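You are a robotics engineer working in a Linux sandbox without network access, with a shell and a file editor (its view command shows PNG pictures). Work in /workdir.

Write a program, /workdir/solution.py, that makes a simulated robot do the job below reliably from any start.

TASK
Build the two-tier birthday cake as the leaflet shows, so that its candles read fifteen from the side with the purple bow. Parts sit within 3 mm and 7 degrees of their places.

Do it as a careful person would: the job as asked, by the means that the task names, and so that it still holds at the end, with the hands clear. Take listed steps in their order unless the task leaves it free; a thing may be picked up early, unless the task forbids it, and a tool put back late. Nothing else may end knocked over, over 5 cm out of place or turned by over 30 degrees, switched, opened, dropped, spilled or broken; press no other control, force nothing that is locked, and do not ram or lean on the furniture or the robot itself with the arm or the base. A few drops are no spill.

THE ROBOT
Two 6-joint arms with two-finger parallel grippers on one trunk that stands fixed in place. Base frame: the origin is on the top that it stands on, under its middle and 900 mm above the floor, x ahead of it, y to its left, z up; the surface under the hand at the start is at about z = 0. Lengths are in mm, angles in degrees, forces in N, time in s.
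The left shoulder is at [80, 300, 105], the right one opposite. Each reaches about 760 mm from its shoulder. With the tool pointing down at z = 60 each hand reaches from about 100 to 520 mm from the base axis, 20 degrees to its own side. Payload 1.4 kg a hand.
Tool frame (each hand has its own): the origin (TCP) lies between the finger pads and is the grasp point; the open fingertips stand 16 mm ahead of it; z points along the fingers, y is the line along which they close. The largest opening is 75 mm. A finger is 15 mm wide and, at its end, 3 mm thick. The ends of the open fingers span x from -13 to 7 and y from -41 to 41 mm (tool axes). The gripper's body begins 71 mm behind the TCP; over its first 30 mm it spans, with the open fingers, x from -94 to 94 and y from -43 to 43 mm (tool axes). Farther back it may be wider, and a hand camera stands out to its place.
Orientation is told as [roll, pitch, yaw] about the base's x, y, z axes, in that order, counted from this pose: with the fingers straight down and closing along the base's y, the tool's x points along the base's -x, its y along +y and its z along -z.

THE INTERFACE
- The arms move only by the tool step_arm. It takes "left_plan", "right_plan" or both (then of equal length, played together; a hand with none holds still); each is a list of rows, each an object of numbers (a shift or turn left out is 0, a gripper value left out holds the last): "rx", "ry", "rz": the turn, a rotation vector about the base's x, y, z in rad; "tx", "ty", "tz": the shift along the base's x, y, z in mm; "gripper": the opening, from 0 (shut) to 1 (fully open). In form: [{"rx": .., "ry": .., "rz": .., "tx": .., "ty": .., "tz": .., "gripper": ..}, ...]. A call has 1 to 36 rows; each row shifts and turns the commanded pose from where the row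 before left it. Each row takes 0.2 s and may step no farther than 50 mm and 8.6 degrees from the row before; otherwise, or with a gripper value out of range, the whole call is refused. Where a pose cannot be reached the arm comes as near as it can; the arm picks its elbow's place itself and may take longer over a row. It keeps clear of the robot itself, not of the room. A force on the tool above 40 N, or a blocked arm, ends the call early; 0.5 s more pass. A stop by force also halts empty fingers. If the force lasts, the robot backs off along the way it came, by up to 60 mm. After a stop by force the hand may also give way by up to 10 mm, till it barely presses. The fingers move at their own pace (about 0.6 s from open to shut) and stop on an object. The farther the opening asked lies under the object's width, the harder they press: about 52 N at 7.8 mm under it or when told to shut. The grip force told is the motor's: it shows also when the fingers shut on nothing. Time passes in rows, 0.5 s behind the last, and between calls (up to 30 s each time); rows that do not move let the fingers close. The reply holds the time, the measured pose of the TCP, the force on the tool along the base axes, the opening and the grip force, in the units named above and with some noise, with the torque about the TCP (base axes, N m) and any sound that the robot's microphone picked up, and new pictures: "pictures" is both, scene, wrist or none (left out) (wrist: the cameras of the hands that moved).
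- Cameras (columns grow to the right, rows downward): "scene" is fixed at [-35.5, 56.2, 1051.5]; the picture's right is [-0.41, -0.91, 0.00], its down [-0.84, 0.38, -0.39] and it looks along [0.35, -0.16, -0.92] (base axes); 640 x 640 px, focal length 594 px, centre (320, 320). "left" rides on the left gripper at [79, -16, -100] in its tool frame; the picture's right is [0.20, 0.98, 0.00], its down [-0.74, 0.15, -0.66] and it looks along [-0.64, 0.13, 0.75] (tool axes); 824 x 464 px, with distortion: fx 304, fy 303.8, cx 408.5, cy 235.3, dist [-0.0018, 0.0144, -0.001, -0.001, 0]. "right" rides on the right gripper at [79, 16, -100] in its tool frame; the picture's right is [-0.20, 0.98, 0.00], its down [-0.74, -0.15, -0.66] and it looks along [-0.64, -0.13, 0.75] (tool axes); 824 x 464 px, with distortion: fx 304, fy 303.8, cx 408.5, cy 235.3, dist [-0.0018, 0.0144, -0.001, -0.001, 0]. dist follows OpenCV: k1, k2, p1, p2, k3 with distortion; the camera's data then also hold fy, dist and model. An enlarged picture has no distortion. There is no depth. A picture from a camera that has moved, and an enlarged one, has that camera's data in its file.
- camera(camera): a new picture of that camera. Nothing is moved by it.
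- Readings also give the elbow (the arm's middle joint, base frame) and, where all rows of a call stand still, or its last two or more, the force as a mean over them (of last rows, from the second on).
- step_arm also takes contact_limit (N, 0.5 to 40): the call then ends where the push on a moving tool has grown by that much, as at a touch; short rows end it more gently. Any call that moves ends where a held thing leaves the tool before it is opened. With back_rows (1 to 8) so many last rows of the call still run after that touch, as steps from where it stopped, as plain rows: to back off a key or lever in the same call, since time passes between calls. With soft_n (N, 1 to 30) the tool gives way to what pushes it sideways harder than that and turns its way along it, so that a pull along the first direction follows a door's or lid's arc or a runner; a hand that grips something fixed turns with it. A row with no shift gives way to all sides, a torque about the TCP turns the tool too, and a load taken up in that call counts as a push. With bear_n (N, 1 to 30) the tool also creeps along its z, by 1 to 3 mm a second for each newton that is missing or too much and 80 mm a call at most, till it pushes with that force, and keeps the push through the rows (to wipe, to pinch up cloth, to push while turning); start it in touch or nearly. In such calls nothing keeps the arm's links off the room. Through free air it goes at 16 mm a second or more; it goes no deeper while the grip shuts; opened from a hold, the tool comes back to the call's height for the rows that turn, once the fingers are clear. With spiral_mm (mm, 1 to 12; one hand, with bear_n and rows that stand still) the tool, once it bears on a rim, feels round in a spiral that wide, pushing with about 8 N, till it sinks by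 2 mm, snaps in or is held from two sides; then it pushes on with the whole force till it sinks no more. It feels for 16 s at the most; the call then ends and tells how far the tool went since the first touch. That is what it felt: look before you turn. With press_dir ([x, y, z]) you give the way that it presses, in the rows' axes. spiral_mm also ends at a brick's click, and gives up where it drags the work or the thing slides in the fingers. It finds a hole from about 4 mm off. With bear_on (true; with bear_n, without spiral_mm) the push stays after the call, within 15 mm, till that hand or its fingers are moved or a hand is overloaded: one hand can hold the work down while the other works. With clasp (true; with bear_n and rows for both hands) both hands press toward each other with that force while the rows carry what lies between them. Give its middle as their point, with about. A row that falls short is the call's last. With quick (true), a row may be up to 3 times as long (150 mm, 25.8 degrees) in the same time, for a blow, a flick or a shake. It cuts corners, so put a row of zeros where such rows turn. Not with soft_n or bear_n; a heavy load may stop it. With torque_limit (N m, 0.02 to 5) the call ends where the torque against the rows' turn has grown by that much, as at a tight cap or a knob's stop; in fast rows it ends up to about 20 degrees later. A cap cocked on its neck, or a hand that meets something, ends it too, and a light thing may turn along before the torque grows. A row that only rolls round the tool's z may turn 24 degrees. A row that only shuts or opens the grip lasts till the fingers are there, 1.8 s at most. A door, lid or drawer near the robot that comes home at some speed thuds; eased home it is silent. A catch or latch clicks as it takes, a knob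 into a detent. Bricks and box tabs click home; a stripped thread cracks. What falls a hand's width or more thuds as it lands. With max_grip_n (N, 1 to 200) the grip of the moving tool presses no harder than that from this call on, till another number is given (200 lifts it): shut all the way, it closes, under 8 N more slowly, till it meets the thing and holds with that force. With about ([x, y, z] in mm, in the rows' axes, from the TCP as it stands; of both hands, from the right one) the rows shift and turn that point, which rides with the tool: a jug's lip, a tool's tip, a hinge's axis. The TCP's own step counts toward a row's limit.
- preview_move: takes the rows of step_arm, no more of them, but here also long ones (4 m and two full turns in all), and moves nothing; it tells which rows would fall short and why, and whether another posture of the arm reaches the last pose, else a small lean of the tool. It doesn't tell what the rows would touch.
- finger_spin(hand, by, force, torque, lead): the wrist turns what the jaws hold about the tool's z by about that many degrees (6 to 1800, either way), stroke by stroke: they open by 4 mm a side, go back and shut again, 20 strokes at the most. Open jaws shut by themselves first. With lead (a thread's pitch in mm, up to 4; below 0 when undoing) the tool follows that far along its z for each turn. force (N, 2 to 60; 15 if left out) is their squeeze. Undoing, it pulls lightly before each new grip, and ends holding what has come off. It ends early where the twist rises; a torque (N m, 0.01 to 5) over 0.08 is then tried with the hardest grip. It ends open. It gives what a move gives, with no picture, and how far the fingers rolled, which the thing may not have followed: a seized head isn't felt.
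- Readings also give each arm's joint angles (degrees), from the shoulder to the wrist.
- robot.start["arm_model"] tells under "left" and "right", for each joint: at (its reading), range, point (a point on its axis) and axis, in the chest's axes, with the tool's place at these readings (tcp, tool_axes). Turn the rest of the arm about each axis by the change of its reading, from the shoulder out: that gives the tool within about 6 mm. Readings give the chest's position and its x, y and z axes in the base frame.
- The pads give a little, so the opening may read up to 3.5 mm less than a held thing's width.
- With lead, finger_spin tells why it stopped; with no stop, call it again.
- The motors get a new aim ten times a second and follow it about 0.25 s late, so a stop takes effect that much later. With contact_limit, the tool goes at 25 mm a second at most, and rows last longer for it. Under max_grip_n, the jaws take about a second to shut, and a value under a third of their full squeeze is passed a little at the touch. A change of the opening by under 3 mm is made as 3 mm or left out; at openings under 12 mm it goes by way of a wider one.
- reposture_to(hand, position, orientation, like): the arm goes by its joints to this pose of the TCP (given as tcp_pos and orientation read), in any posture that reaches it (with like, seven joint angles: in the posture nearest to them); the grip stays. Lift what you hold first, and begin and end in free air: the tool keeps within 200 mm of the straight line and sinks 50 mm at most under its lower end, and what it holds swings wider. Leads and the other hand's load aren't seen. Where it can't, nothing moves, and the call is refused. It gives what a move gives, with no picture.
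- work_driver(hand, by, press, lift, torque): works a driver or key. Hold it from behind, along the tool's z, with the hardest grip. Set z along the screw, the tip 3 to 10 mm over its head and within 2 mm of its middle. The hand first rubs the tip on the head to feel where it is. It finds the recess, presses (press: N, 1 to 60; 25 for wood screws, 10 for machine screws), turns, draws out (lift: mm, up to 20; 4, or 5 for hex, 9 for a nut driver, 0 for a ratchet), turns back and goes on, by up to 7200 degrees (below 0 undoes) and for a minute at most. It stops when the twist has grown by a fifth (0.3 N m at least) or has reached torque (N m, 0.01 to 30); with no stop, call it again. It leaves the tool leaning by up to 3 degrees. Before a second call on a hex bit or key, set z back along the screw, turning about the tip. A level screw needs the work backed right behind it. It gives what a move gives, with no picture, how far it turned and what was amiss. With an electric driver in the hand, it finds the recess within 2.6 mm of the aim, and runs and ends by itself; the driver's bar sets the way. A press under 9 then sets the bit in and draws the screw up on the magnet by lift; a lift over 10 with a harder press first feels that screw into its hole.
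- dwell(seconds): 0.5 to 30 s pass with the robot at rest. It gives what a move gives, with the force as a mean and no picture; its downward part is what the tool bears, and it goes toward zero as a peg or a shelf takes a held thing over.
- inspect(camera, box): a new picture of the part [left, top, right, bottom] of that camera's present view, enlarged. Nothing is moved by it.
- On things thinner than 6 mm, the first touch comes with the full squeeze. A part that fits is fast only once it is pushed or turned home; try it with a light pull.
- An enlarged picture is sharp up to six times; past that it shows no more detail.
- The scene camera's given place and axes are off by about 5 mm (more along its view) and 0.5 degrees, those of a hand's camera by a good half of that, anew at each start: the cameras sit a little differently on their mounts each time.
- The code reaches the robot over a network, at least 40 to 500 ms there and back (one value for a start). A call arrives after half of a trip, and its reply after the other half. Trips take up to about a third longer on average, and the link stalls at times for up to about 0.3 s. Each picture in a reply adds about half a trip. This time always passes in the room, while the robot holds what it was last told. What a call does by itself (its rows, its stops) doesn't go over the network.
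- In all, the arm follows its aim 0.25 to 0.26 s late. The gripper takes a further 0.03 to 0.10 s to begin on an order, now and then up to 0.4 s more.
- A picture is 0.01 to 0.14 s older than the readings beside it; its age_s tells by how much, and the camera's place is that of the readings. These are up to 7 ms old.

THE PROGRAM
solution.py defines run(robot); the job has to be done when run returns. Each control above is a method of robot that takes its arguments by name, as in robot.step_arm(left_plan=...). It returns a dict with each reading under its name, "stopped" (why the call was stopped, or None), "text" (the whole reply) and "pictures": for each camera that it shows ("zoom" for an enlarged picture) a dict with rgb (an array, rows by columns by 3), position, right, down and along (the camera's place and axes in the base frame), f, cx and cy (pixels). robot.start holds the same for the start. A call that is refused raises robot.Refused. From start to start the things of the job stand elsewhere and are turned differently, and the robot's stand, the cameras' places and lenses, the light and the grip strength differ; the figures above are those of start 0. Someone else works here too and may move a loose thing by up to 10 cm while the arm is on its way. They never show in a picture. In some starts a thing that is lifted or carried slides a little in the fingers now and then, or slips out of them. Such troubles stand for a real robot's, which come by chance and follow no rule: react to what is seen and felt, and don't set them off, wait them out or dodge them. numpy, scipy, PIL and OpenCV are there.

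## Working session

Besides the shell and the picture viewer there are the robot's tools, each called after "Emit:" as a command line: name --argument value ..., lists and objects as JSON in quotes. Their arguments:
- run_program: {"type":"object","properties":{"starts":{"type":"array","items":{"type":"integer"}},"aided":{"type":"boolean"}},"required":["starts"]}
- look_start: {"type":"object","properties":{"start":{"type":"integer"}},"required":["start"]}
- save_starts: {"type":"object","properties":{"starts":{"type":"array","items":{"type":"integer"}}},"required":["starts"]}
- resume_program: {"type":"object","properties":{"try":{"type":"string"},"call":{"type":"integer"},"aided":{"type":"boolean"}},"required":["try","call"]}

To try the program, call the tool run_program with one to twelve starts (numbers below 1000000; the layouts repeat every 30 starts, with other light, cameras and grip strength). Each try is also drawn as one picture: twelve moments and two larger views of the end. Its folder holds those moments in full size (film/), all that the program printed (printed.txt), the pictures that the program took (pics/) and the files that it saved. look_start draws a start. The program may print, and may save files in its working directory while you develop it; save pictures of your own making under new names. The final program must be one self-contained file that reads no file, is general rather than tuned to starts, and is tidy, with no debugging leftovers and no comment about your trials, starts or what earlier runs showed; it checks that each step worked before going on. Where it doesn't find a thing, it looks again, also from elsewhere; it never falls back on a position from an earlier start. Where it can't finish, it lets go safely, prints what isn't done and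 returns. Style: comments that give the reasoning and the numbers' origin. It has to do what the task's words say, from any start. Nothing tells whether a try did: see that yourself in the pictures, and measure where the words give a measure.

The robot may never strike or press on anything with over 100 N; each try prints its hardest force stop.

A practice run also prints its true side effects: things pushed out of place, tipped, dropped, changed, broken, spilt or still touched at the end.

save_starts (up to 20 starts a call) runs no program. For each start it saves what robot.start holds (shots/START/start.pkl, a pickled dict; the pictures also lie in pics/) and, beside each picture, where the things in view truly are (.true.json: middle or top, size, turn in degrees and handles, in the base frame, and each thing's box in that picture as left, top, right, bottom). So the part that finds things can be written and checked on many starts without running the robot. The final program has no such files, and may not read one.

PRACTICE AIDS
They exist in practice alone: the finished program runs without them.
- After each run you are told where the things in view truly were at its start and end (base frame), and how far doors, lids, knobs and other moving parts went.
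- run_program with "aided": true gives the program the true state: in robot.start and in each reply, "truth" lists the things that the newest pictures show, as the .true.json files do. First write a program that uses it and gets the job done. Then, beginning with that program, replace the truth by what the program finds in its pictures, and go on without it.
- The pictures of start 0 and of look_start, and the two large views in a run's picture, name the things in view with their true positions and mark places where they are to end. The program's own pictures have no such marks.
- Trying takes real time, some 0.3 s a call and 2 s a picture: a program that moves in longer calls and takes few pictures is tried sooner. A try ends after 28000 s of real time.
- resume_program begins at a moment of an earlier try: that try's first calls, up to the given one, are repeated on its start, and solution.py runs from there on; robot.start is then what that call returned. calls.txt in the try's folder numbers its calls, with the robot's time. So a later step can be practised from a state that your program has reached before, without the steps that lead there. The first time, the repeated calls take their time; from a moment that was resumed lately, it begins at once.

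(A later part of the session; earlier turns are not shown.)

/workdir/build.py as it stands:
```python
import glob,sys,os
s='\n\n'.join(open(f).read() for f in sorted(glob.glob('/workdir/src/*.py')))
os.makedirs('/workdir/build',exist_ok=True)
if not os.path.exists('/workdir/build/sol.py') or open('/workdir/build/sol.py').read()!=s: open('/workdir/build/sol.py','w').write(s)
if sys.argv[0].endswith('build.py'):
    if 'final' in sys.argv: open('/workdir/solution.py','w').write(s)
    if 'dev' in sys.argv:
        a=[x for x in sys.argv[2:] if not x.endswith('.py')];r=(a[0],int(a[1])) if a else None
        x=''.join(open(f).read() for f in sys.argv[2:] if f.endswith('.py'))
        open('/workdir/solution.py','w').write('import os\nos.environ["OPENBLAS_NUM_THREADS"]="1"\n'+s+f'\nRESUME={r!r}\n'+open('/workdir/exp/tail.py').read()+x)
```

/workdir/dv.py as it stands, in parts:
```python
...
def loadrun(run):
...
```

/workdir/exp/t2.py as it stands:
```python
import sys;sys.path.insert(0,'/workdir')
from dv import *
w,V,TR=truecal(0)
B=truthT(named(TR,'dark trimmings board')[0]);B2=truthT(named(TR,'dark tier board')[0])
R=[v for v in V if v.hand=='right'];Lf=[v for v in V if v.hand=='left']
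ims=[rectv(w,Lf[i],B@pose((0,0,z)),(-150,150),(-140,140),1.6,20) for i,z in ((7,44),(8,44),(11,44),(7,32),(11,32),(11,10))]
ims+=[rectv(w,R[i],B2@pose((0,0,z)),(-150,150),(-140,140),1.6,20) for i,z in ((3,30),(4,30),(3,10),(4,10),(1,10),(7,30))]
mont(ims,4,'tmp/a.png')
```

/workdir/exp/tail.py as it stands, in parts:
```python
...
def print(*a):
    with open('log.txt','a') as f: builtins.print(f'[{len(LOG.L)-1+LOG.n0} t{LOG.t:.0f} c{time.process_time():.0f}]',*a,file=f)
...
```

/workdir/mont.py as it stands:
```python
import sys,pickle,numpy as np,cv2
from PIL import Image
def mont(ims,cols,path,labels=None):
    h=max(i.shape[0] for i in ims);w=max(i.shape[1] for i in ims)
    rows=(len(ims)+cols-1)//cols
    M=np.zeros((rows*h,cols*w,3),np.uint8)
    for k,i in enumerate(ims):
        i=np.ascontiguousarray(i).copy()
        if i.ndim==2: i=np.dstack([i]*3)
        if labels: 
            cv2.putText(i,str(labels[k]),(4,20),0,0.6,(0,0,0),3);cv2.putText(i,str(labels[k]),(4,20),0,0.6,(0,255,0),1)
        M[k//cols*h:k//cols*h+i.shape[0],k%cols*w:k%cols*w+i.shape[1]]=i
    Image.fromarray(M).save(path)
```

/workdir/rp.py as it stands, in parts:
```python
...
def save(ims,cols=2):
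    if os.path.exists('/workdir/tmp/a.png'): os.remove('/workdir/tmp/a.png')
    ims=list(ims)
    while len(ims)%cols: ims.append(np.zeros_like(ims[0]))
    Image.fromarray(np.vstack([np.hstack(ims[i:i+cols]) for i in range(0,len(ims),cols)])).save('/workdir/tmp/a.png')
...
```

```bash
cd /workdir; cat runs/024_start127/log.txt | cut -c1-260 | head -50; ls runs/024_start127 runs/024_start127/pics | head -60; cat rp.py
```

```text
[25 t66 c5] (np.float64(66.44095879709478), array([ 1.44,  5.72, 81.47]), array([ -1.38, -55.68,  50.8 ]))
[25 t66 c5] small cake right cost 0.0 w66 z70 lean 41 at None
[28 t77 c5]   see r small cake  0.94 n283/320 s0.8 [ 0.4  0.4  1.4 -0.6  0.1  0. ] err [0.6 1.3 2.2] tilt 0/0
[30 t80 c5]   see r small cake  0.92 n269/305 s0.6 [-0.   0.1 -0.4 -0.  -0.   0.1] err [0.6 1.3 1.9] tilt 0/0
[32 t83 c5] shot free 74.9 0.1 [ 288. -428.  102.] [([312.0, -430.0, 73.0], 0, -88.0)]
[37 t89 c5] SHUT w0 74.9 ask 6.4 max 5: 65.2/9.0(1.7) 59.8/20.4 55.8/7.1 55.4/6.2 55.4/6.4
[39 t91 c5] shot up 55.4 5.8 [ 286. -426.  117.] [([311.0, -430.0, 86.0], 1, -87.0)]
[41 t99 c5] shot dwelt 55.4 5.7 [ 287. -427.  117.] [([311.0, -431.0, 87.0], 1, -87.0)]
[46 t106 c5]   see r small cake  0.93 n269/305 s1.2 [-1.   1.5  0.4  0.   0.1  1.6] err [1.1 1.9 1.7] tilt 0/0
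[48 t108 c5]   see r large cake  0.63 n66/209 s1.0 [-0.1 -0.5  0.4 -0.  -0.  -0.1] err [ 1.2  0.8 -0.1] tilt 0/0
[48 t108 c5]   see r small cake  0.87 n268/305 s2.5 [ 0.5  0.6 -0.2  0.  -0.1 -0. ] err [0.1 2.3 1.6] tilt 0/0
[54 t115 c5] shot free 74.9 0.1 [ 288. -430.  104.] [([312.0, -432.0, 73.0], 0, -86.0)]
[59 t121 c5] SHUT w0 74.9 ask 6.4 max 7: 63.4/13.5(1.7) 58.3/21.1 57.6/4.4 57.6/4.0 57.6/3.9
[61 t124 c5] shot up 57.6 3.8 [ 285. -429.  118.] [([309.0, -432.0, 83.0], 4, -84.0)]
[63 t132 c5] shot dwelt 10.4 6.7 [ 292. -432.  136.] [([303.0, -424.0, 73.0], 2, -82.0)]
[68 t139 c5]   see r large cake  0.63 n59/209 s1.7 [ 0.6 -0.9  1.5 -0.1 -0.2 -0.1] err [ 0.5  1.4 -0.2] tilt 0/0
[68 t139 c5]   see r small cake  0.94 n273/305 s4.2 [-4.2 -3.5  0.1 -0.   0.1  6.8] err [0.7 2.  1.2] tilt 0/0
[70 t142 c5]   see r large cake  0.60 n60/209 s0.4 [-0.2 -0.2  0.2  0.  -0.  -0.1] err [ 0.5  1.3 -0.2] tilt 0/0
[70 t142 c5]   see r small cake  0.90 n261/305 s1.0 [0.3 0.2 0.  0.  0.  0.1] err [-0.   2.8  1.3] tilt 0/0
[75 t147 c6] shot free 74.9 0.0 [ 290. -428.  100.] [([315.0, -428.0, 73.0], 0, -79.0)]
[80 t154 c6] SHUT w0 74.9 ask 6.4 max 7: 64.1/8.8(1.5) 61.2/3.9 60.5/3.4 59.8/2.8 59.8/2.2
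[82 t158 c6] shot up 31.7 0.3 [ 296. -435.  130.] [([311.0, -426.0, 73.0], 0, -79.0)]
[84 t166 c6] shot dwelt 11.9 3.9 [ 297. -434.  131.] [([307.0, -425.0, 73.0], 2, -78.0)]
[89 t173 c6]   see r large cake  0.61 n57/209 s1.1 [-0.3 -0.8  0.7 -0.  -0.  -0.1] err [ 0.2  2.2 -0.2] tilt 0/0
[89 t173 c6]   see r small cake  0.96 n269/304 s1.7 [ 0.2 -1.1  0.3  0.1  0.1  3.2] err [-0.7  3.2  1.2] tilt 0/0
[94 t179 c6]   see r large cake  0.63 n57/209 s1.0 [ 0.4 -0.3  0.7  0.  -0.1 -0. ] err [ 0.2  2.3 -0.2] tilt 0/0
[94 t179 c6]   see r small cake  0.92 n268/306 s1.2 [ 0.4  0.1 -0.   0.   0.   0. ] err [-1.1  3.6  1.3] tilt 0/0
[100 t186 c6] shot free 74.9 0.1 [ 289. -429.   99.] [([315.0, -427.0, 73.0], 0, -76.0)]
[105 t192 c6] SHUT w0 74.9 ask 6.4 max 7.9: 64.8/5.2(1.4) 60.1/5.9 59.4/4.2 59.0/3.2 58.7/3.6
[107 t194 c6] shot up 58.3 3.6 [ 285. -429.  108.] [([312.0, -428.0, 76.0], 3, -74.0)]
[109 t202 c6] shot dwelt 57.2 3.9 [ 286. -430.  109.] [([313.0, -428.0, 75.0], 2, -73.0)]
[114 t208 c6]   see r large cake  0.58 n56/209 s0.9 [ 0.3 -0.4  0.8  0.  -0.1 -0. ] err [ 0.1  2.7 -0.2] tilt 0/0
[114 t208 c6]   see r small cake  0.93 n282/306 s4.3 [-8.   3.1  0.4 -0.   0.1  2.2] err [-0.7  3.3  1.5] tilt 0/0
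[120 t215 c6]   see r large cake  0.62 n57/209 s1.3 [ 0.6 -0.3  1.   0.  -0.2 -0. ] err [ 0.1  2.5 -0.2] tilt 0/0
[120 t215 c6]   see r small cake  0.94 n269/305 s0.4 [-0.1  0.  -0.1  0.   0.   0.1] err [-0.6  3.3  1.5] tilt 0/0
[126 t222 c6] shot free 74.5 0.1 [ 297. -430.   99.] [([323.0, -428.0, 73.0], 0, -74.0)]
[131 t228 c6] SHUT w0 74.5 ask 6.4 max 7: 63.7/14.6(1.6) 61.6/2.8 60.8/2.2 60.5/2.2 60.5/2.4
[133 t231 c6] shot up 59.8 5.3 [ 292. -431.  109.] [([320.0, -429.0, 73.0], 0, -71.0)]
[135 t239 c6] shot dwelt 13.3 3.7 [ 302. -434.  127.] [([309.0, -423.0, 73.0], 2, -80.0)]
[140 t246 c6]   see r large cake  0.64 n55/209 s1.3 [ 0.2 -1.   1.  -0.  -0.1 -0.1] err [ 0.1  2.5 -0.2] tilt 0/0
[140 t246 c7]   see r small cake  0.93 n260/306 s4.3 [ 5.  -4.2 -0.1 -0.   0.  -5.9] err [-0.8  3.   1.2] tilt 0/0
[145 t252 c7]   see r large cake  0.61 n59/208 s1.1 [ 0.7  0.7  0.1  0.1 -0.1  0.1] err [ 0.1  2.5 -0.2] tilt 0/0
[145 t252 c7]   see r small cake  0.92 n269/305 s1.0 [ 0.2 -0.3 -0.1  0.1  0.   0. ] err [-1.3  2.7  1.2] tilt 0/0
[151 t259 c7] shot free 74.9 0.1 [ 291. -427.   99.] [([321.0, -424.0, 73.0], 0, -83.0)]
[156 t265 c7] SHUT w0 74.9 ask 6.4 max 7: 63.4/2.2(1.6) 60.8/2.7 60.1/5.3 59.4/5.1 59.0/2.4
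[158 t267 c7] shot up 50.4 0.2 [ 293. -433.  121.] [([324.0, -425.0, 73.0], 0, -80.0)]
[160 t275 c7] shot dwelt 6.1 0.1 [ 293. -436.  120.] [([322.0, -423.0, 73.0], 0, -83.0)]
[165 t283 c7] end
runs/024_start127:
calls.txt
film
film.png
log.pkl
log.txt
pics
printed.txt
solution.py
w100.pkl
w107.pkl
w109.pkl
w126.pkl
w133.pkl
w135.pkl
w151.pkl
w158.pkl
w160.pkl
w32.pkl
w39.pkl
w41.pkl
w54.pkl
w61.pkl
w63.pkl
w75.pkl
w82.pkl
w84.pkl

runs/024_start127/pics:
000_left.json
000_left.png
000_right.json
000_right.png
000_scene.json
000_scene.png
002_left.json
002_left.png
006_right.json
006_right.png
012_right.json
012_right.png
015_right.json
015_right.png
017_right.json
017_right.png
020_right.json
020_right.png
023_right.json
023_right.png
026_right.json
026_right.png
029_right.json
029_right.png
032_right.json
032_right.png
040_right.json
040_right.png
042_right.json
042_right.png
045_right.json
# replay helpers: run the present code against the logged replies of a run
from dv import *
import sol
_t=open('/workdir/exp/tail.py').read()
_t=_t.split('_measure=')[0].replace('def print','def print_')
_t=_t.replace(",BOTTLE_CAP)",")")
exec(_t)
class End(Exception): pass
class Fake:
    class Refused(Exception): pass
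    def __init__(s,L,n,stop=None): s.L=L;s.n=n;s.start=L[0][2];s.stop=stop;s.truth=[]
    def __getattr__(s,name):
        if name.startswith('__'): raise AttributeError(name)
        def f(**k):
            s.n+=1
            if s.n>=len(s.L) or (s.stop and s.n>s.stop): raise End
            n,kk,r=s.L[s.n]
            if n!=name or ('pictures' in kk)!=('pictures' in k): raise End(f'diverged at {s.n}: {n} {name}')
            if r['pictures']: s.truth=r.get('truth',[])
            return r
        return f
def resume(run,n,stop=None,f=None):
    global LOG
    L=loadrun(run);LOG=Fake(L,n,stop)
    job=Un(open(f'/workdir/runs/{run}/'+(f or f'ck{n}.pkl'),'rb')).load()
    return job,LOG
def show(w,view,things,s=1.5):
    im=None
    for t in things:
        l=w.fit(view,t)
        if l is not None: im=draw(view,l,im,s);print(t.shape.name,'share %.2f n%d/%d'%(l.share,l.count,l.whole),(l.twist*[1,1,1,57,57,57]).round(1))
        else: print(t.shape.name,'none')
    return im if im is not None else draw(view,None,None,s)
def save(ims,cols=2):
    if os.path.exists('/workdir/tmp/a.png'): os.remove('/workdir/tmp/a.png')
    ims=list(ims)
    while len(ims)%cols: ims.append(np.zeros_like(ims[0]))
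    Image.fromarray(np.vstack([np.hstack(ims[i:i+cols]) for i in range(0,len(ims),cols)])).save('/workdir/tmp/a.png')
def stateat(L,n):
    st={}
    for _,k,r in L[:n+1]:
        if 'left_tcp_pos' in r:
            for h in HANDS:
                q=inverse(h,tool_reading(r,h));tr=np.zeros(6)
                if h in st: tr=np.clip(st[h].travel+(q-st[h].q)/(.5*DEG),-1,1)
                st[h]=ArmState(q,tr,r[h+'_gripper_width'])
    return st
def scaled(shape,M):
    ms=[]
    for m in shape.marks:
        k=Mark(m.points@M,m.colour,True,m.rough)
        if (k.outward*m.outward).sum()<0: k.outward=-k.outward
        ms.append(k)
    s=Shape(shape.name,[Piece(p.corners@M,p.colour,p.rough) for p in shape.pieces],ms);s.middle=shape.middle
    return s
def fitscale(w,v,t,d,ratios,others=(1,),sp=(1.5,1.5,1.5,2,2,2)):
    out=[];P=w.P.copy();w.loosen(t,sp);e=cross(d,UP)
    for r in ratios:
        for o in others:
            t.shape=scaled(SMALL_CAKE,np.eye(3)-(1-r)*np.outer(d,d)-(1-o)*np.outer(e,e));l=w.fit(v,t)
            if l is not None:
                res=np.sqrt(np.average(np.minimum(l.edges**2,2)))
                out.append((round(l.share,2),round(r,3),o,l))
    t.shape=SMALL_CAKE;w.P=P
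    return sorted(out,key=lambda x:-x[0])
```

```bash
cd /workdir; cat src/c_vision.py
```

```text
# ---------------------------------------------------------------- pictures

# For each colour the ranges of log(red / green), log(blue / green) and log(green) that it keeps
# in light and shade, each with the width of its soft ends.
ANY = (-9, 9, 1)
COLOURS = {
    "white": ((-0.09, 0.1, 0.05), (-0.12, 0.08, 0.05), (4.8, 9, 0.35)),
    "icing": ((-0.1, 0.5, 0.1), ANY, (4.6, 9, 0.3)),
    "pink": ((0.04, 0.6, 0.025), (-0.03, 0.3, 0.04), (4.2, 9, 0.3)),
    "wood": ((0.14, 0.8, 0.06), (-0.8, -0.03, 0.06), (2.8, 5.2, 0.2)),
    "gold": ((0.0, 0.7, 0.06), (-9, -0.55, 0.15), (3.3, 9, 0.3)),
    "yellow": ((-0.08, 0.3, 0.08), (-9, -0.45, 0.15), (4.0, 9, 0.3)),
    "red": ((0.75, 9, 0.15), (-0.25, 0.5, 0.1), ANY),
    "green": ((-9, -0.2, 0.1), (-9, -0.2, 0.1), (3.5, 9, 0.3)),
    "purple": ((0.35, 9, 0.15), (0.3, 9, 0.1), ANY),
    "label": ((-0.06, 0.9, 0.05), (-9, -0.08, 0.04), (4.4, 9, 0.3)),
}


def likeness(rgb, colour):
    """How well white-balanced pixels fit a colour, from 0 to 1."""
    r, g, b = (np.log(rgb[..., k] + 6) for k in range(3))
    fit = 1
    for x, (low, high, width) in zip((r - g, b - g, g), COLOURS[colour]):
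        fit = fit * np.clip(0.5 + np.minimum(x - low, high - x) / (2 * width), 0, 1)
    return fit


class View:
    """One picture of a hand camera, with the state of both arms when it was taken."""

    def __init__(self, hand, picture, arms):
        self.hand, self.arms = hand, arms
        self.rgb = np.ascontiguousarray(picture["rgb"][..., :3])
        self.f = np.float32([picture["f"], picture.get("fy", picture["f"])])
        self.centre = np.float32([picture["cx"], picture["cy"]]) - 0.5
        self.dist = np.float32(picture.get("dist", np.zeros(5)))
        self.size = np.array(self.rgb.shape[1::-1])
        # Steel, tiles and walls fill most of any picture and are grey: they show the colour cast.
        sample = self.rgb[::6, ::6].reshape(-1, 3).astype(np.float32) + 1
        grey = sample[(sample.min(1) > 50) & (sample.max(1) < 235) & (sample.max(1) < 1.3 * sample.min(1))]
        self.cast = np.median(grey / grey[:, 1:2], axis=0) if len(grey) > 200 else np.ones(3, np.float32)

    def pixels(self, points):
        """Pixels of points given in the camera's frame; those behind it land far outside."""
        depth = np.maximum(points[..., 2], 1e-3)
        x, y = np.clip(points[..., 0] / depth, -3, 3), np.clip(points[..., 1] / depth, -3, 3)
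        k1, k2, p1, p2, k3 = self.dist
        r2 = x * x + y * y
        radial = 1 + r2 * (k1 + r2 * (k2 + r2 * k3))
        return np.stack([x * radial + 2 * p1 * x * y + p2 * (r2 + 2 * x * x),
                         y * radial + p1 * (r2 + 2 * y * y) + 2 * p2 * x * y], -1) * self.f + self.centre

    def rays(self, pixels):
        K = np.array([[self.f[0], 0, self.centre[0]], [0, self.f[1], self.centre[1]], [0, 0, 1]])
        flat = cv2.undistortPoints(np.asarray(pixels, float).reshape(-1, 1, 2), K, self.dist).reshape(-1, 2)
        return np.c_[flat, np.ones(len(flat))]

    def shows(self, pixels, margin=3):
        inside = (pixels > margin) & (pixels < self.size - 1 - margin)
        return inside[..., 0] & inside[..., 1]

    def colours(self, pixels):
        """White-balanced colours at a 2-dimensional array of pixels."""
        return cv2.remap(self.rgb, pixels.astype(np.float32), None, cv2.INTER_LINEAR,
                         borderMode=cv2.BORDER_REPLICATE).astype(np.float32) / self.cast


def outline(shape, eye, step):
    """Points on a shape's outlines as seen from `eye`, about `step` mm apart, in its own frame.

    Gives the points, the directions of the outline there, the ways that lead off the colour,
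    the colours and the model's roughness.
    """
    rows = []
    for piece in shape.pieces:
        if piece.colour is None:
            continue
        sight = -piece.planes[np.argmax(piece.planes[:, :3] @ eye + piece.planes[:, 3]), :3]
        flat = (piece.corners - eye) @ frame(sight, (0.36, 0.48, 0.8))
        if flat[:, 2].min() < 0.1:
            continue
        loop = piece.corners[cv2.convexHull((flat[:, :2] / flat[:, 2:]).astype(np.float32), returnPoints=False)[:, 0]]
        edges = np.roll(loop, -1, 0) - loop
        ends = np.cumsum(np.linalg.norm(cross(edges, unit(loop - eye)), axis=1) + 1e-6)
        at = np.arange(step / 2, ends[-1], step)
        k = np.searchsorted(ends, at)
        points = loop[k] + edges[k] * (1 - (ends[k] - at) / np.diff(ends, prepend=0)[k])[:, None]
        rows.append((points, unit(edges[k]), points - piece.centre, piece))
    for mark in shape.marks:
        if unit(eye - mark.points[0]) @ mark.normal > 0.2:
            rows.append((mark.points, mark.tangents, mark.outward, mark))
    if not rows:
        return None
    points, tangents, outward = (np.vstack([row[k] for row in rows]) for k in range(3))
    counts = [len(row[0]) for row in rows]
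    off = unit(cross(points - eye, tangents))
    off *= np.sign((off * outward).sum(1))[:, None]
    on_piece = np.repeat([isinstance(row[3], Piece) for row in rows], counts)
    colours = np.repeat([row[3].colour for row in rows], counts)
    keep = ~shape.solids.hide(eye, points + 0.3 * off * on_piece[:, None] + 4 * unit(eye - points) * ~on_piece[:, None], -0.2)
    # Where the same colour goes on behind an edge, the edge does not show.
    for colour in set(colours[on_piece]):
        which = np.flatnonzero(keep & on_piece & (colours == colour))
        same = [p.colour == colour for p in shape.pieces]
        solids = Solids(shape.solids.planes[same], shape.solids.centres[same], shape.solids.radii[same])
        keep[which] = ~solids.hide(eye, eye + 3 * (points[which] + 0.8 * off[which] - eye))
    return points[keep], tangents[keep], off[keep], colours[keep], np.repeat([row[3].rough for row in rows], counts)[keep]


class Lines:
    """Short lines across a shape's outline in one view, scored for where the true edge lies."""

    def __init__(self, view, shape, T, hidden, spread_):
        """T: the shape in the camera's frame; spread_: the covariance of its twist."""
        self.count = 0
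        eye = inv(T)[:3, 3]
        distance = np.linalg.norm(eye - shape.middle[:3, 3])
        found = outline(shape, eye, max(2.5 * distance / view.f[0], shape.radius / 22))
        if found is None or len(found[0]) == 0:
            return
        points, tangents, off = found[:3]
        self.whole = len(points)
        pixels, along, beside = view.pixels(apply(T, np.stack([points, points + 0.1 * tangents, points + 0.1 * off])))
        keep = view.shows(pixels)
        keep[keep] = ~hidden(points[keep])
        if keep.sum() < max(8, self.whole / 7):
            return
        points, _, off, self.colours, rough = (a[keep] for a in found)
        self.pixels, along = pixels[keep], unit((along - pixels)[keep])
        normals = along[:, ::-1] * (1, -1)
        scale = (normals * (beside - pixels)[keep]).sum(1) / 0.1
        self.normals, scale = normals * np.sign(scale)[:, None], np.abs(scale)
        self.count, self.points = len(points), points
        self.J = np.hstack([off, cross(points - shape.middle[:3, 3], off)]) * scale[:, None]
        self.noise = np.hypot(0.4, rough * scale)
        self.doubt = np.sqrt(((self.J @ spread_) * self.J).sum(1))
        self.reach = int(np.clip(3 * np.percentile(self.doubt, 80) + 2 * self.noise.max() + 2, 4, 40))
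        self.score_edges(view, along)

    def score_edges(self, view, along):
        """An edge is a sharp change that has the colour on its inner side and not on its outer."""
        t = np.arange(-self.reach - 3, self.reach + 4)
        grid = self.pixels[:, None] + t[:, None] * self.normals[:, None]
        rgb = sum(view.colours(grid + k * along[:, None]) for k in (-0.8, 0, 0.8)) / 3
        fits = np.zeros(rgb.shape[:2], np.float32)
        for colour in set(self.colours):
            fits[self.colours == colour] = likeness(rgb[self.colours == colour], colour)
        change = rgb[:, 2:] - rgb[:, :-2]
        grey = change.mean(-1, keepdims=True)
        sharp = np.sqrt(grey[..., 0] ** 2 + 2 * ((change - grey) ** 2).sum(-1))
        before, here, after = sharp[:, 1:-3], sharp[:, 2:-2], sharp[:, 3:-1]
        inner, outer = np.maximum(fits[:, :-6], fits[:, 1:-5]), np.minimum(fits[:, 6:], fits[:, 5:-1])
        score = here / (here + 14) * (0.1 + 0.9 * inner) * (1 - 0.6 * outer)
        self.score = np.where((here >= before) & (here > after), score, 0)
        self.where = t[3:-3] + np.clip(0.5 * (after - before) / (2 * here - before - after + 1e-6), -0.5, 0.5)

    def field(self, blur):
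        """Each line's edge scores, blurred so that a near miss still counts, with zeros at its ends."""
        t = np.arange(-self.reach, self.reach + 1)
        near = np.exp(-2 * ((t[:, None] - t) / max(self.reach / 7, 1.0) ** blur) ** 2).astype(np.float32)
        return np.pad(np.sqrt(np.sqrt(self.score.astype(np.float32) ** 4 @ near)), ((0, 0), (1, 1)))

    def refine(self, twist, spread_):
        """Least squares on the nearest good edges: the twist, its information and the share that fits.

        Blur and exposure move all edges outward or inward alike; that shift is a seventh unknown.
        """
        J = np.c_[self.J, np.ones(self.count)]
        prior = np.zeros((7, 7))
        prior[:6, :6], prior[6, 6] = np.linalg.inv(spread_), 1 / 0.3 ** 2
        start = np.r_[twist, 0]
        x, rows = start.copy(), np.arange(self.count)
        for slack in (1.5, 1.2, 0.9, 0.7, 0.6, 0.6):
            miss = self.where - (J @ (x - start))[:, None]
            pull = self.score * np.exp(-0.5 * (miss / np.hypot(slack, self.noise)[:, None]) ** 2)
            k = pull.argmax(1)
            self.trust = pull[rows, k] / (pull[rows, k] + 0.15) * 1.15
            # Neighbouring points err alike: a whole outline counts as 25 independent ones at most.
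            weight = self.trust / self.noise ** 2 * min(1, 25 / self.count)
            H = (J.T * weight) @ J
            x = x + np.linalg.solve(H + prior, J.T @ (weight * miss[rows, k]) - prior @ x)
        self.edges = self.where[rows, k]
        information = H[:6, :6] - np.outer(H[:6, 6], H[6, :6]) / (H[6, 6] + prior[6, 6])
        return x[:6], information, float(np.minimum(pull[rows, k] / 0.35, 1).mean())


def search(sets, twist, spread_, rng):
    """The twist, within the spread, that puts most of these Lines on edges (cross-entropy method)."""
    root = np.linalg.cholesky(spread_ + 1e-12 * np.eye(6))
    mean, cloud = np.linalg.solve(root, twist), np.eye(6) * 1.2
    for blur in np.linspace(1, 0, 5):
        tries = np.vstack([mean, mean + rng.standard_normal((400, 6)) @ cloud.T])
        merit = -0.5 * (tries ** 2).sum(1)
        for lines in sets:
            shifts = np.rint((tries @ root.T - twist) @ lines.J.T).astype(int) + lines.reach + 1
            merit += 60 * lines.field(blur)[np.arange(lines.count), np.clip(shifts, 0, 2 * lines.reach + 2)].mean(1)
        best = tries[np.argsort(-merit)[:25]]
        mean, cloud = best[0], np.linalg.cholesky(np.cov(best.T) + 1e-4 * np.eye(6))
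    return root @ mean


# ---------------------------------------------------------------- the filter

class ArmState:
    """An arm at one moment: joint readings, their last direction of travel, opening and load."""

    def __init__(self, q, travel, width, load=0.0):
        self.q, self.travel, self.width, self.load = q, travel, width, load


class Thing:
    """A shape with its pose: in the base frame, or in the tool frame of the hand that holds it."""

    def __init__(self, shape, T):
        self.shape, self.T, self.hand, self.index = shape, T, None, None
        self.looks = shape       # the shape that it shows: a soft thing gives in a grip
        self.stood = T           # its pose when it was last picked up
        self.enough = 0.6        # the share of its outline that has to be found before it is gripped


# An arm's unknowns: joint offsets, give under weight (per N m), play, the camera's twist on its
# mount, the twist of the arm's foot, and a remainder for each joint that holds only near the
# present posture. Means and spreads are those that calibrations of this robot come to.
OFFSET, GIVE, PLAY, MOUNT, FOOT, REST = (slice(6 * k, 6 * k + 6) for k in range(6))
REST_SPREAD = np.array([0.12, 0.06, 0.08, 0.14, 0.14, 0.15]) * DEG
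ARM_MEAN = np.r_[np.array([0, 0, -0.5, 0, 0, 0, 0, 0.07, 0.15, 0.26, 0.4, 0, -0.16, -0.03, 0, -0.06, -0.1, -0.09]) * DEG,
                 np.zeros(10), -1 * DEG, np.zeros(7)]
ARM_SPREAD = np.r_[np.array([0.4, 0.8, 1, 3, 2, 3, 0.001, 0.06, 0.15, 0.25, 0.4, 0.001, *[0.06] * 6]) * DEG,
                   [2.5] * 3, [0.25 * DEG] * 3, 15, 6, 5, 0.4 * DEG, 0.6 * DEG, 0.01 * DEG, REST_SPREAD]
ARMS_SIZE = 2 * len(ARM_MEAN)


def carry(T):
    """6 x 6: a frame's twist as the twist of a pose T that rides on it."""
    R, p = T[:3, :3], T[:3, 3]
    return np.block([[R.T, (cross(np.eye(3), p) @ R).T], [np.zeros((3, 3)), R.T]])


class World:
    """A Kalman filter over the errors of both arms and the poses of all things."""

    def __init__(self, arms):
        self.errors = {hand: ARM_MEAN.copy() for hand in HANDS}
        self.block = {"left": slice(0, ARMS_SIZE // 2), "right": slice(ARMS_SIZE // 2, ARMS_SIZE)}
        self.P = np.diag(np.tile(ARM_SPREAD ** 2, 2))
        self.things, self.first, self.arms = [], arms, arms
        self.rng = np.random.default_rng(0)
        self.shunned = {hand: [] for hand in HANDS}      # readings at which a move has failed

    # -- arms

    def arm_moved(self, hand, state):
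        """Takes new readings. The remainder fades over some 25 degrees of travel."""
        before, self.arms = self.arms.get(hand), {**self.arms, hand: state}
        if before is not None:
            keep = np.exp(-np.linalg.norm(state.q - before.q) / (25 * DEG))
            rest = np.arange(len(self.P))[self.block[hand]][REST]
            self.errors[hand][REST] *= keep
            self.P[rest] *= keep
            self.P[:, rest] *= keep
            self.P[rest, rest] += (1 - keep ** 2) * REST_SPREAD ** 2

    def is_present(self, hand, state):
        return np.abs(state.q - self.arms[hand].q).max() < 0.5 * DEG

    def forget_arms(self):
        """Keeps of the arms only that the fingertips lay within some 3 mm of their first readings."""
        self.P[:ARMS_SIZE], self.P[:, :ARMS_SIZE] = 0, 0
        self.P[:ARMS_SIZE, :ARMS_SIZE] = np.diag(np.tile(ARM_SPREAD ** 2, 2))
        for hand, state in self.first.items():
            T = self.tool(hand, self.first)
            effect, extra = self.arm_effect(hand, state, T)
            spread_, information = effect @ self.P @ effect.T + extra, np.diag([1 / 3 ** 2] * 3 + [0] * 3)
            miss = to_twist(inv(T) @ forward(hand, state.q))
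            self.update(effect, spread_, information,
                        spread_ @ np.linalg.solve(np.eye(6) + information @ spread_, information @ miss))

    def foot(self, hand):
        return pose(BASE[hand]) @ from_twist(self.errors[hand][FOOT]) @ pose(-BASE[hand])

    def slip(self, hand, q, load, travel=0, rest=0):
        """By how much the joints truly stand off the readings q."""
        e = self.errors[hand]
        return e[OFFSET] + e[GIVE] * weight_torques(q, load) + e[PLAY] * travel + e[REST] * rest

    def true_joints(self, hand, state):
        return state.q + self.slip(hand, state.q, state.load, state.travel, self.is_present(hand, state))

    def tool(self, hand, arms=None):
        return self.foot(hand) @ forward(hand, self.true_joints(hand, (arms or self.arms)[hand]))

    def chain_at(self, hand, q, load=0.0):
        """Where the tool and the joints truly are at readings q (..., 6)."""
        tool, points = chain(hand, q + self.slip(hand, q, load))
        return self.foot(hand) @ tool, apply(self.foot(hand), points)

    def readings_for(self, hand, T, load=0.0, travel=0, rest=0):
        """What the joints read when the tool truly stands at poses T (..., 4, 4)."""
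        q = inverse(hand, inv(self.foot(hand)) @ T)
        return q - self.slip(hand, q - self.errors[hand][OFFSET], load, travel, rest)

    def mount(self, hand):
        return CAMERA[hand] @ from_twist(self.errors[hand][MOUNT])

    def camera(self, view):
        return self.tool(view.hand, view.arms) @ self.mount(view.hand)

    def arm_effect(self, hand, state, T):
        """How the unknowns move a pose T that rides on the hand, and the spread that they leave out."""
        T = inv(self.foot(hand)) @ T
        J = joint_twists(hand, self.true_joints(hand, state), T)
        present = self.is_present(hand, state)
        effect = np.zeros((6, len(self.P)))
        effect[:, self.block[hand]] = np.hstack([J, J * weight_torques(state.q, state.load), J * state.travel,
                                                 np.zeros((6, 6)), carry(shifted(T, -BASE[hand])), J * present])
        return effect, (J * REST_SPREAD ** 2) @ J.T * (not present)

    def arm_solids(self, hand, state, with_camera=True):
        return arm_solids(hand, self.true_joints(hand, state), state.width, with_camera).at(self.foot(hand))

    # -- things

    def add(self, shape, T, spread_):
        thing = Thing(shape, T)
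        thing.index = slice(len(self.P), len(self.P) + 6)
        self.P = np.pad(self.P, (0, 6))
        self.things.append(thing)
        self.reset(thing, T, spread_)
        return thing

    def remove(self, thing):
        keep = np.delete(np.arange(len(self.P)), thing.index)
        self.P = self.P[np.ix_(keep, keep)]
        self.things.remove(thing)
        for k, other in enumerate(self.things):
            other.index = slice(ARMS_SIZE + 6 * k, ARMS_SIZE + 6 * k + 6)

    def reset(self, thing, T, spread_):
        thing.T = T
        self.P[thing.index] = self.P[:, thing.index] = 0
        self.loosen(thing, spread_)

    def loosen(self, thing, spread_):
        """Adds doubt: (mm, degrees) for all axes alike, or six numbers along the thing's own."""
        spread_ = np.repeat(spread_, 6 // len(spread_)) * np.repeat([1, DEG], 3)
        if thing.shape.round:
            spread_[5] = 1e-3
        self.P[thing.index, thing.index] += np.diag(spread_ ** 2)

    def named(self, *shapes):
        return [t for t in self.things if t.shape in shapes]

    def where(self, thing, arms=None):
        return self.tool(thing.hand, arms) @ thing.T if thing.hand else thing.T

    def hand_to(self, thing, hand):
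        """From now on the thing rides on this hand, or on none."""
        T = self.where(thing)
        change = np.eye(len(self.P))
        for holder, sign in ((thing.hand, 1), (hand, -1)):
            if holder:
                change[thing.index] += sign * self.arm_effect(holder, self.arms[holder], T @ thing.shape.middle)[0]
        self.P = change @ self.P @ change.T
        thing.hand, thing.T, thing.looks = hand, inv(self.tool(hand)) @ T if hand else T, thing.shape

    def solids(self, without=(), arms=None):
        return [t.shape.solids.at(self.where(t, arms)) for t in self.things if t not in without]

    def blockers(self, view, without=()):
        arms = [self.arm_solids(hand, state, hand != view.hand) for hand, state in view.arms.items()]
        return Solids.join(arms + self.solids(without, view.arms))

    # -- measuring

    def seen_from(self, view, thing):
        """The thing in the camera's frame, how the unknowns move it there, and its spread there."""
        T = inv(self.camera(view)) @ self.where(thing, view.arms)
        middle = self.where(thing, view.arms) @ thing.shape.middle
        effect, extra = np.zeros((6, len(self.P))), np.diag([0.1 ** 2] * 3 + [(0.05 * DEG) ** 2] * 3)
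        effect[:, thing.index] = np.eye(6)
        if thing.hand != view.hand:
            for hand, sign in ((thing.hand, 1), (view.hand, -1)):
                if hand:
                    part, more = self.arm_effect(hand, view.arms[hand], middle)
                    effect, extra = effect + sign * part, extra + more
        effect[:, self.block[view.hand]][:, MOUNT] = -carry(T @ thing.shape.middle)
        return T, effect, effect @ self.P @ effect.T + extra

    def lines(self, view, thing, T, spread_):
        """The Lines of a thing if it stood at T in the camera's frame, or None if it is out of sight."""
        centre = (T @ thing.shape.middle)[:3, 3]
        if angle_between(centre, UP) > 1.0 + thing.shape.radius / np.linalg.norm(centre):
            return None
        camera, blockers = self.camera(view), self.blockers(view, [thing])
        lines = Lines(view, thing.looks, T, lambda points: blockers.hide(camera[:3, 3], apply(camera @ T, points), 0.7), spread_)
        return lines if lines.count else None

    def fit(self, view, thing, guess=None):
        """Fits the outline in one view. Gives the lines and what they tell, or None if out of sight."""
        T, effect, spread_ = self.seen_from(view, thing)
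        middle = thing.shape.middle
        twist = np.zeros(6) if guess is None else to_twist(inv(T @ middle) @ guess @ middle)
        small = np.diag([0.3 ** 2] * 3 + [(0.2 * DEG) ** 2] * 3)
        for turn in range(4):
            wide = turn == 0 and guess is None
            lines = self.lines(view, thing, thing.shape.moved(T, twist), spread_ if wide else small)
            if lines is None:
                return None
            before = twist
            if wide and lines.reach > 5:
                twist = search([lines], twist, spread_, self.rng)
                continue
            twist, lines.information, lines.share = lines.refine(twist, spread_)
            if np.abs(lines.J @ (twist - before)).max() < 1.0:
                break
        lines.twist, lines.effect, lines.spread, lines.T = twist, effect, spread_, thing.shape.moved(T, twist)
        lines.surprise = float(np.sqrt(twist @ np.linalg.solve(spread_, twist)))
        return lines

    def update(self, effect, spread_, information, twist):
        """The Kalman update for a relative pose that was found to be off by `twist`."""
        gain = self.P @ effect.T
        step = gain @ np.linalg.solve(spread_, twist)
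        self.P = self.P - gain @ np.linalg.solve(np.eye(6) + information @ spread_, information) @ gain.T
        self.P = (self.P + self.P.T) / 2
        for hand in HANDS:
            self.errors[hand] += step[self.block[hand]]
        for thing in self.things:
            thing.T = thing.shape.moved(thing.T, step[thing.index])

    def measure(self, view, thing, guess=None, need=0.5):
        """Fits a thing and, if at least `need` of its outline is found, learns from it."""
        lines = self.fit(view, thing, guess)
        if lines is not None and lines.share >= need:
            self.update(lines.effect, lines.spread, lines.information, lines.twist)
        return lines
```

```bash
cd /workdir; python3 -c "
from PIL import Image
import glob
fs=['runs/024_start127/pics/032_right.png','runs/024_start127/pics/040_right.png']
print(sorted(glob.glob('runs/024_start127/pics/0[34]*.png')))
ims=[Image.open(f).convert('RGB') for f in fs]
o=Image.new('RGB',(824,928));o.paste(ims[0],(0,0));o.paste(ims[1],(0,464));o.save('tmp/a.png')"; cat dv.py; cat tmp/t2.py | head -30
```

```text
['runs/024_start127/pics/032_right.png', 'runs/024_start127/pics/040_right.png', 'runs/024_start127/pics/042_right.png', 'runs/024_start127/pics/045_right.png']
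# development helpers
import os,sys,glob,json,pickle,time,subprocess
os.environ.setdefault('OMP_NUM_THREADS','1');os.environ.setdefault('OPENBLAS_NUM_THREADS','1')
exec(open('/workdir/build.py').read(),{})
sys.path.insert(0,'/workdir/build');sys.path.insert(0,'/workdir')
import sol
from sol import *
from PIL import Image
from mont import mont
np.set_printoptions(linewidth=220,suppress=True,precision=2)
def loadrun(run):
    d=f'/workdir/runs/{run}';L=pickle.load(open(d+'/log.pkl','rb'));fs={}
    for f in sorted(glob.glob(d+'/pics/*.png'),key=lambda f:int(os.path.basename(f).split('_')[0])):
        fs.setdefault(os.path.basename(f)[:-4].split('_',1)[1],[]).append(f)
    for n,k,r in L:
        for c,p in r['pictures'].items():
            f=fs[c].pop(0)
            if 'rgb' not in p: p['rgb']=np.array(Image.open(f).convert('RGB'))
    return L
SURV=[0,1,32,5,6,9,10,11,12,18,20,24]
def tool_reading(r,h): return pose(r[h+'_tcp_pos'],Rotation.from_euler('xyz',r[h+'_orientation'],degrees=True).as_matrix()@TOOL_DOWN)
def views_of(L):
    V=[];st={};T={}
    for n,k,r in L:
        for t in r.get('truth',[]): T[(t['name'],tuple(t['centre']))]=t
        if 'left_tcp_pos' in r:
            for h in HANDS:
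                q=inverse(h,tool_reading(r,h));tr=np.zeros(6)
                if h in st: tr=np.clip(st[h].travel+(q-st[h].q)/(.5*DEG),-1,1)
                st[h]=ArmState(q,tr,r[h+'_gripper_width'])
        for c,p in r['pictures'].items():
            if c in HANDS: V.append(View(c,p,dict(st)))
    return V,list(T.values())
def draw(view,lines,im=None,s=1):
    im=cv2.resize(view.rgb,None,fx=s,fy=s,interpolation=cv2.INTER_CUBIC) if im is None else im
    if lines is not None:
        for p,n,e,t in zip(lines.pixels,lines.normals,lines.edges,lines.trust):
            a=(p+.5)*s-.5;cv2.circle(im,(int(a[0]*16),int(a[1]*16)),int(16*max(.6,s/3)),(0,255,0) if t>.6 else (255,0,0),-1,cv2.LINE_AA,4)
    return im
def crop(view,lines,size=300,pad=12):
    lo=lines.pixels.min(0);hi=lines.pixels.max(0);c=(lo+hi)/2;w=(hi-lo).max()/2+pad;s=size/(2*w)
    M=np.array([[s,0,size/2-s*c[0]],[0,s,size/2-s*c[1]]]);im=cv2.warpAffine(view.rgb,M,(size,size),flags=cv2.INTER_CUBIC)
    for p,t in zip(lines.pixels,lines.trust):
        a=M@np.r_[p,1];cv2.circle(im,(int(a[0]*16),int(a[1]*16)),20,(0,255,0) if t>.6 else (255,0,255),-1,cv2.LINE_AA,4)
    return im
def truthT(t,dz=0): return pose((t['centre'][0],t['centre'][1],dz),rot(2,(t['yaw']-90)*DEG))
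def named(TR,n): return [t for t in TR if t['name']==n]
def rectv(w,v,T,xr,yr,s=2,g=10,gain=1.3,axes=(0,1)):
    xs=np.arange(xr[0],xr[1],1/s);ys=np.arange(yr[1],yr[0],-1/s)
    X=T[:3,3]+xs[None,:,None]*T[:3,axes[0]]+ys[:,None,None]*T[:3,axes[1]]
    u=v.pixels(apply(inv(w.camera(v)),X));im=cv2.remap(v.rgb,u.astype(np.float32),None,cv2.INTER_CUBIC)
    im=(255*(im/255.)**(1/gain)).astype(np.uint8);o=im.copy()
    for x in range(int(np.ceil(xr[0]/g))*g,int(xr[1]),g): a=int(round((x-xr[0])*s));cv2.line(o,(a,0),(a,9999),(0,255,255),1)
    for y in range(int(np.ceil(yr[0]/g))*g,int(yr[1]),g): a=int(round((yr[1]-y)*s));cv2.line(o,(0,a),(9999,a),(0,255,255),1)
    im=cv2.addWeighted(im,.7,o,.3,0);gg=g*(1 if g*s>34 else 2)
    for x in range(int(np.ceil(xr[0]/gg))*gg,int(xr[1]),gg): cv2.putText(im,str(x),(int((x-xr[0])*s)+1,11),0,.38,(255,255,0),1)
    for y in range(int(np.ceil(yr[0]/gg))*gg,int(yr[1]),gg): cv2.putText(im,str(y),(1,int((yr[1]-y)*s)-1),0,.38,(255,255,0),1)
    return im

def surveyed(s):
    V,TR=views_of(loadrun(f'007_start{s}'));w=World(V[0].arms);w.arms=V[-1].arms;cake=find_landmarks(w,V)
    tt=[truthT(named(TR,n)[0]) for n in ('large pink cake','dark trimmings board','dark tier board','leaflet')]
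    cake.T=quarter_turn_nearest(cake.T,tt[0])
    a=np.array([complex(*T[:2,3]) for T in tt]);b=np.array([complex(*t.T[:2,3]) for t in w.things[:4]])
    r=((b-b.mean())*np.conj(a-a.mean())).sum();r/=abs(r);o=b.mean()-r*a.mean()
    w.G=pose((o.real,o.imag,0),rot(2,np.angle(r)));w.tt=tt   # true frame -> estimated frame
    return w,V,TR
ALL={x.name:x for x in (BIG_CAKE,LEAFLET,*BOARDS.values(),*STATIONS,BOTTLE,BOTTLE_CAP)}
def loadw(f):
    w,V,TR=pickle.load(open(f,'rb'))
    for t in w.things: t.shape=ALL[t.shape.name]
    return w,V,TR
def lean(G): return int(round(np.arctan2(G[2,0],-G[2,2])/DEG))
from rp import *
LOG=None
def worlds():
    for s in SURV:
        w,V,TR=loadw(f'tmp/p{s}.pkl');yield s,w
    for f in sorted(glob.glob('runs/014_*/job.pkl')):
        yield int(f.split('start')[1].split('/')[0]),Un(open(f,'rb')).load().world
if __name__=='__main__':
  for s,w in worlds():
    w.shunned={h:[] for h in HANDS}
    sm=w.named(SMALL_CAKE)[0];big=w.named(BIG_CAKE)[0];seat=big.T@pose((0,0,134));t=time.time()
    for p,(x,y) in zip(w.named(PILLAR),PILLAR_HOLES): p.T=big.T@pose((x,y,48))
    p=plan_pick(w,[sm],seat)
    print(s,big.T[:2,3].round(),round(np.arctan2(big.T[1,0],big.T[0,0])/DEG),p.hand,'%.1f'%p.cost,None if p.hand is None else round(np.arccos(-p.grip[2,2])/DEG),None if p.hand is None else p.grip[:3,3].round(),p.at is not None,'%.0fs'%(time.time()-t))
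```

View /workdir/tmp/a.png

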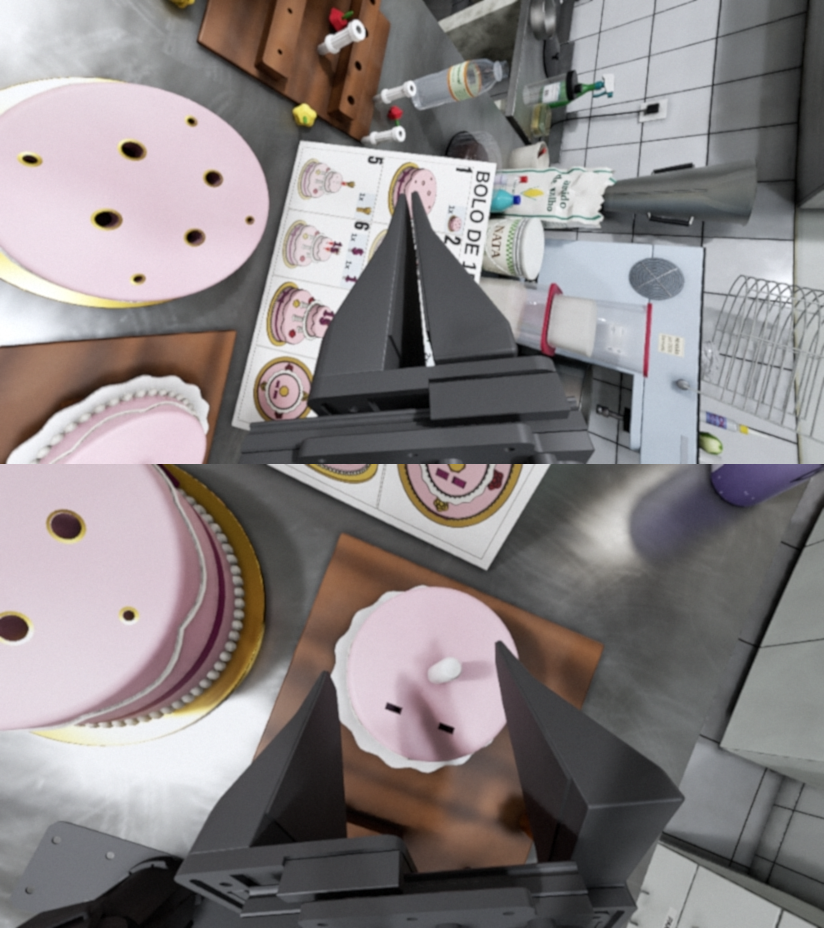

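```bash
cd /workdir; cat > tmp/v1.py <<'E'
from rp import *
L=loadrun('024_start127')
save([L[n][2]['pictures']['right']['rgb'][...,:3] for n in (32,39)],1)
E
PYTHONPATH=$PYTHONPATH:. python3 tmp/v1.py
```

```text
(no output)
```

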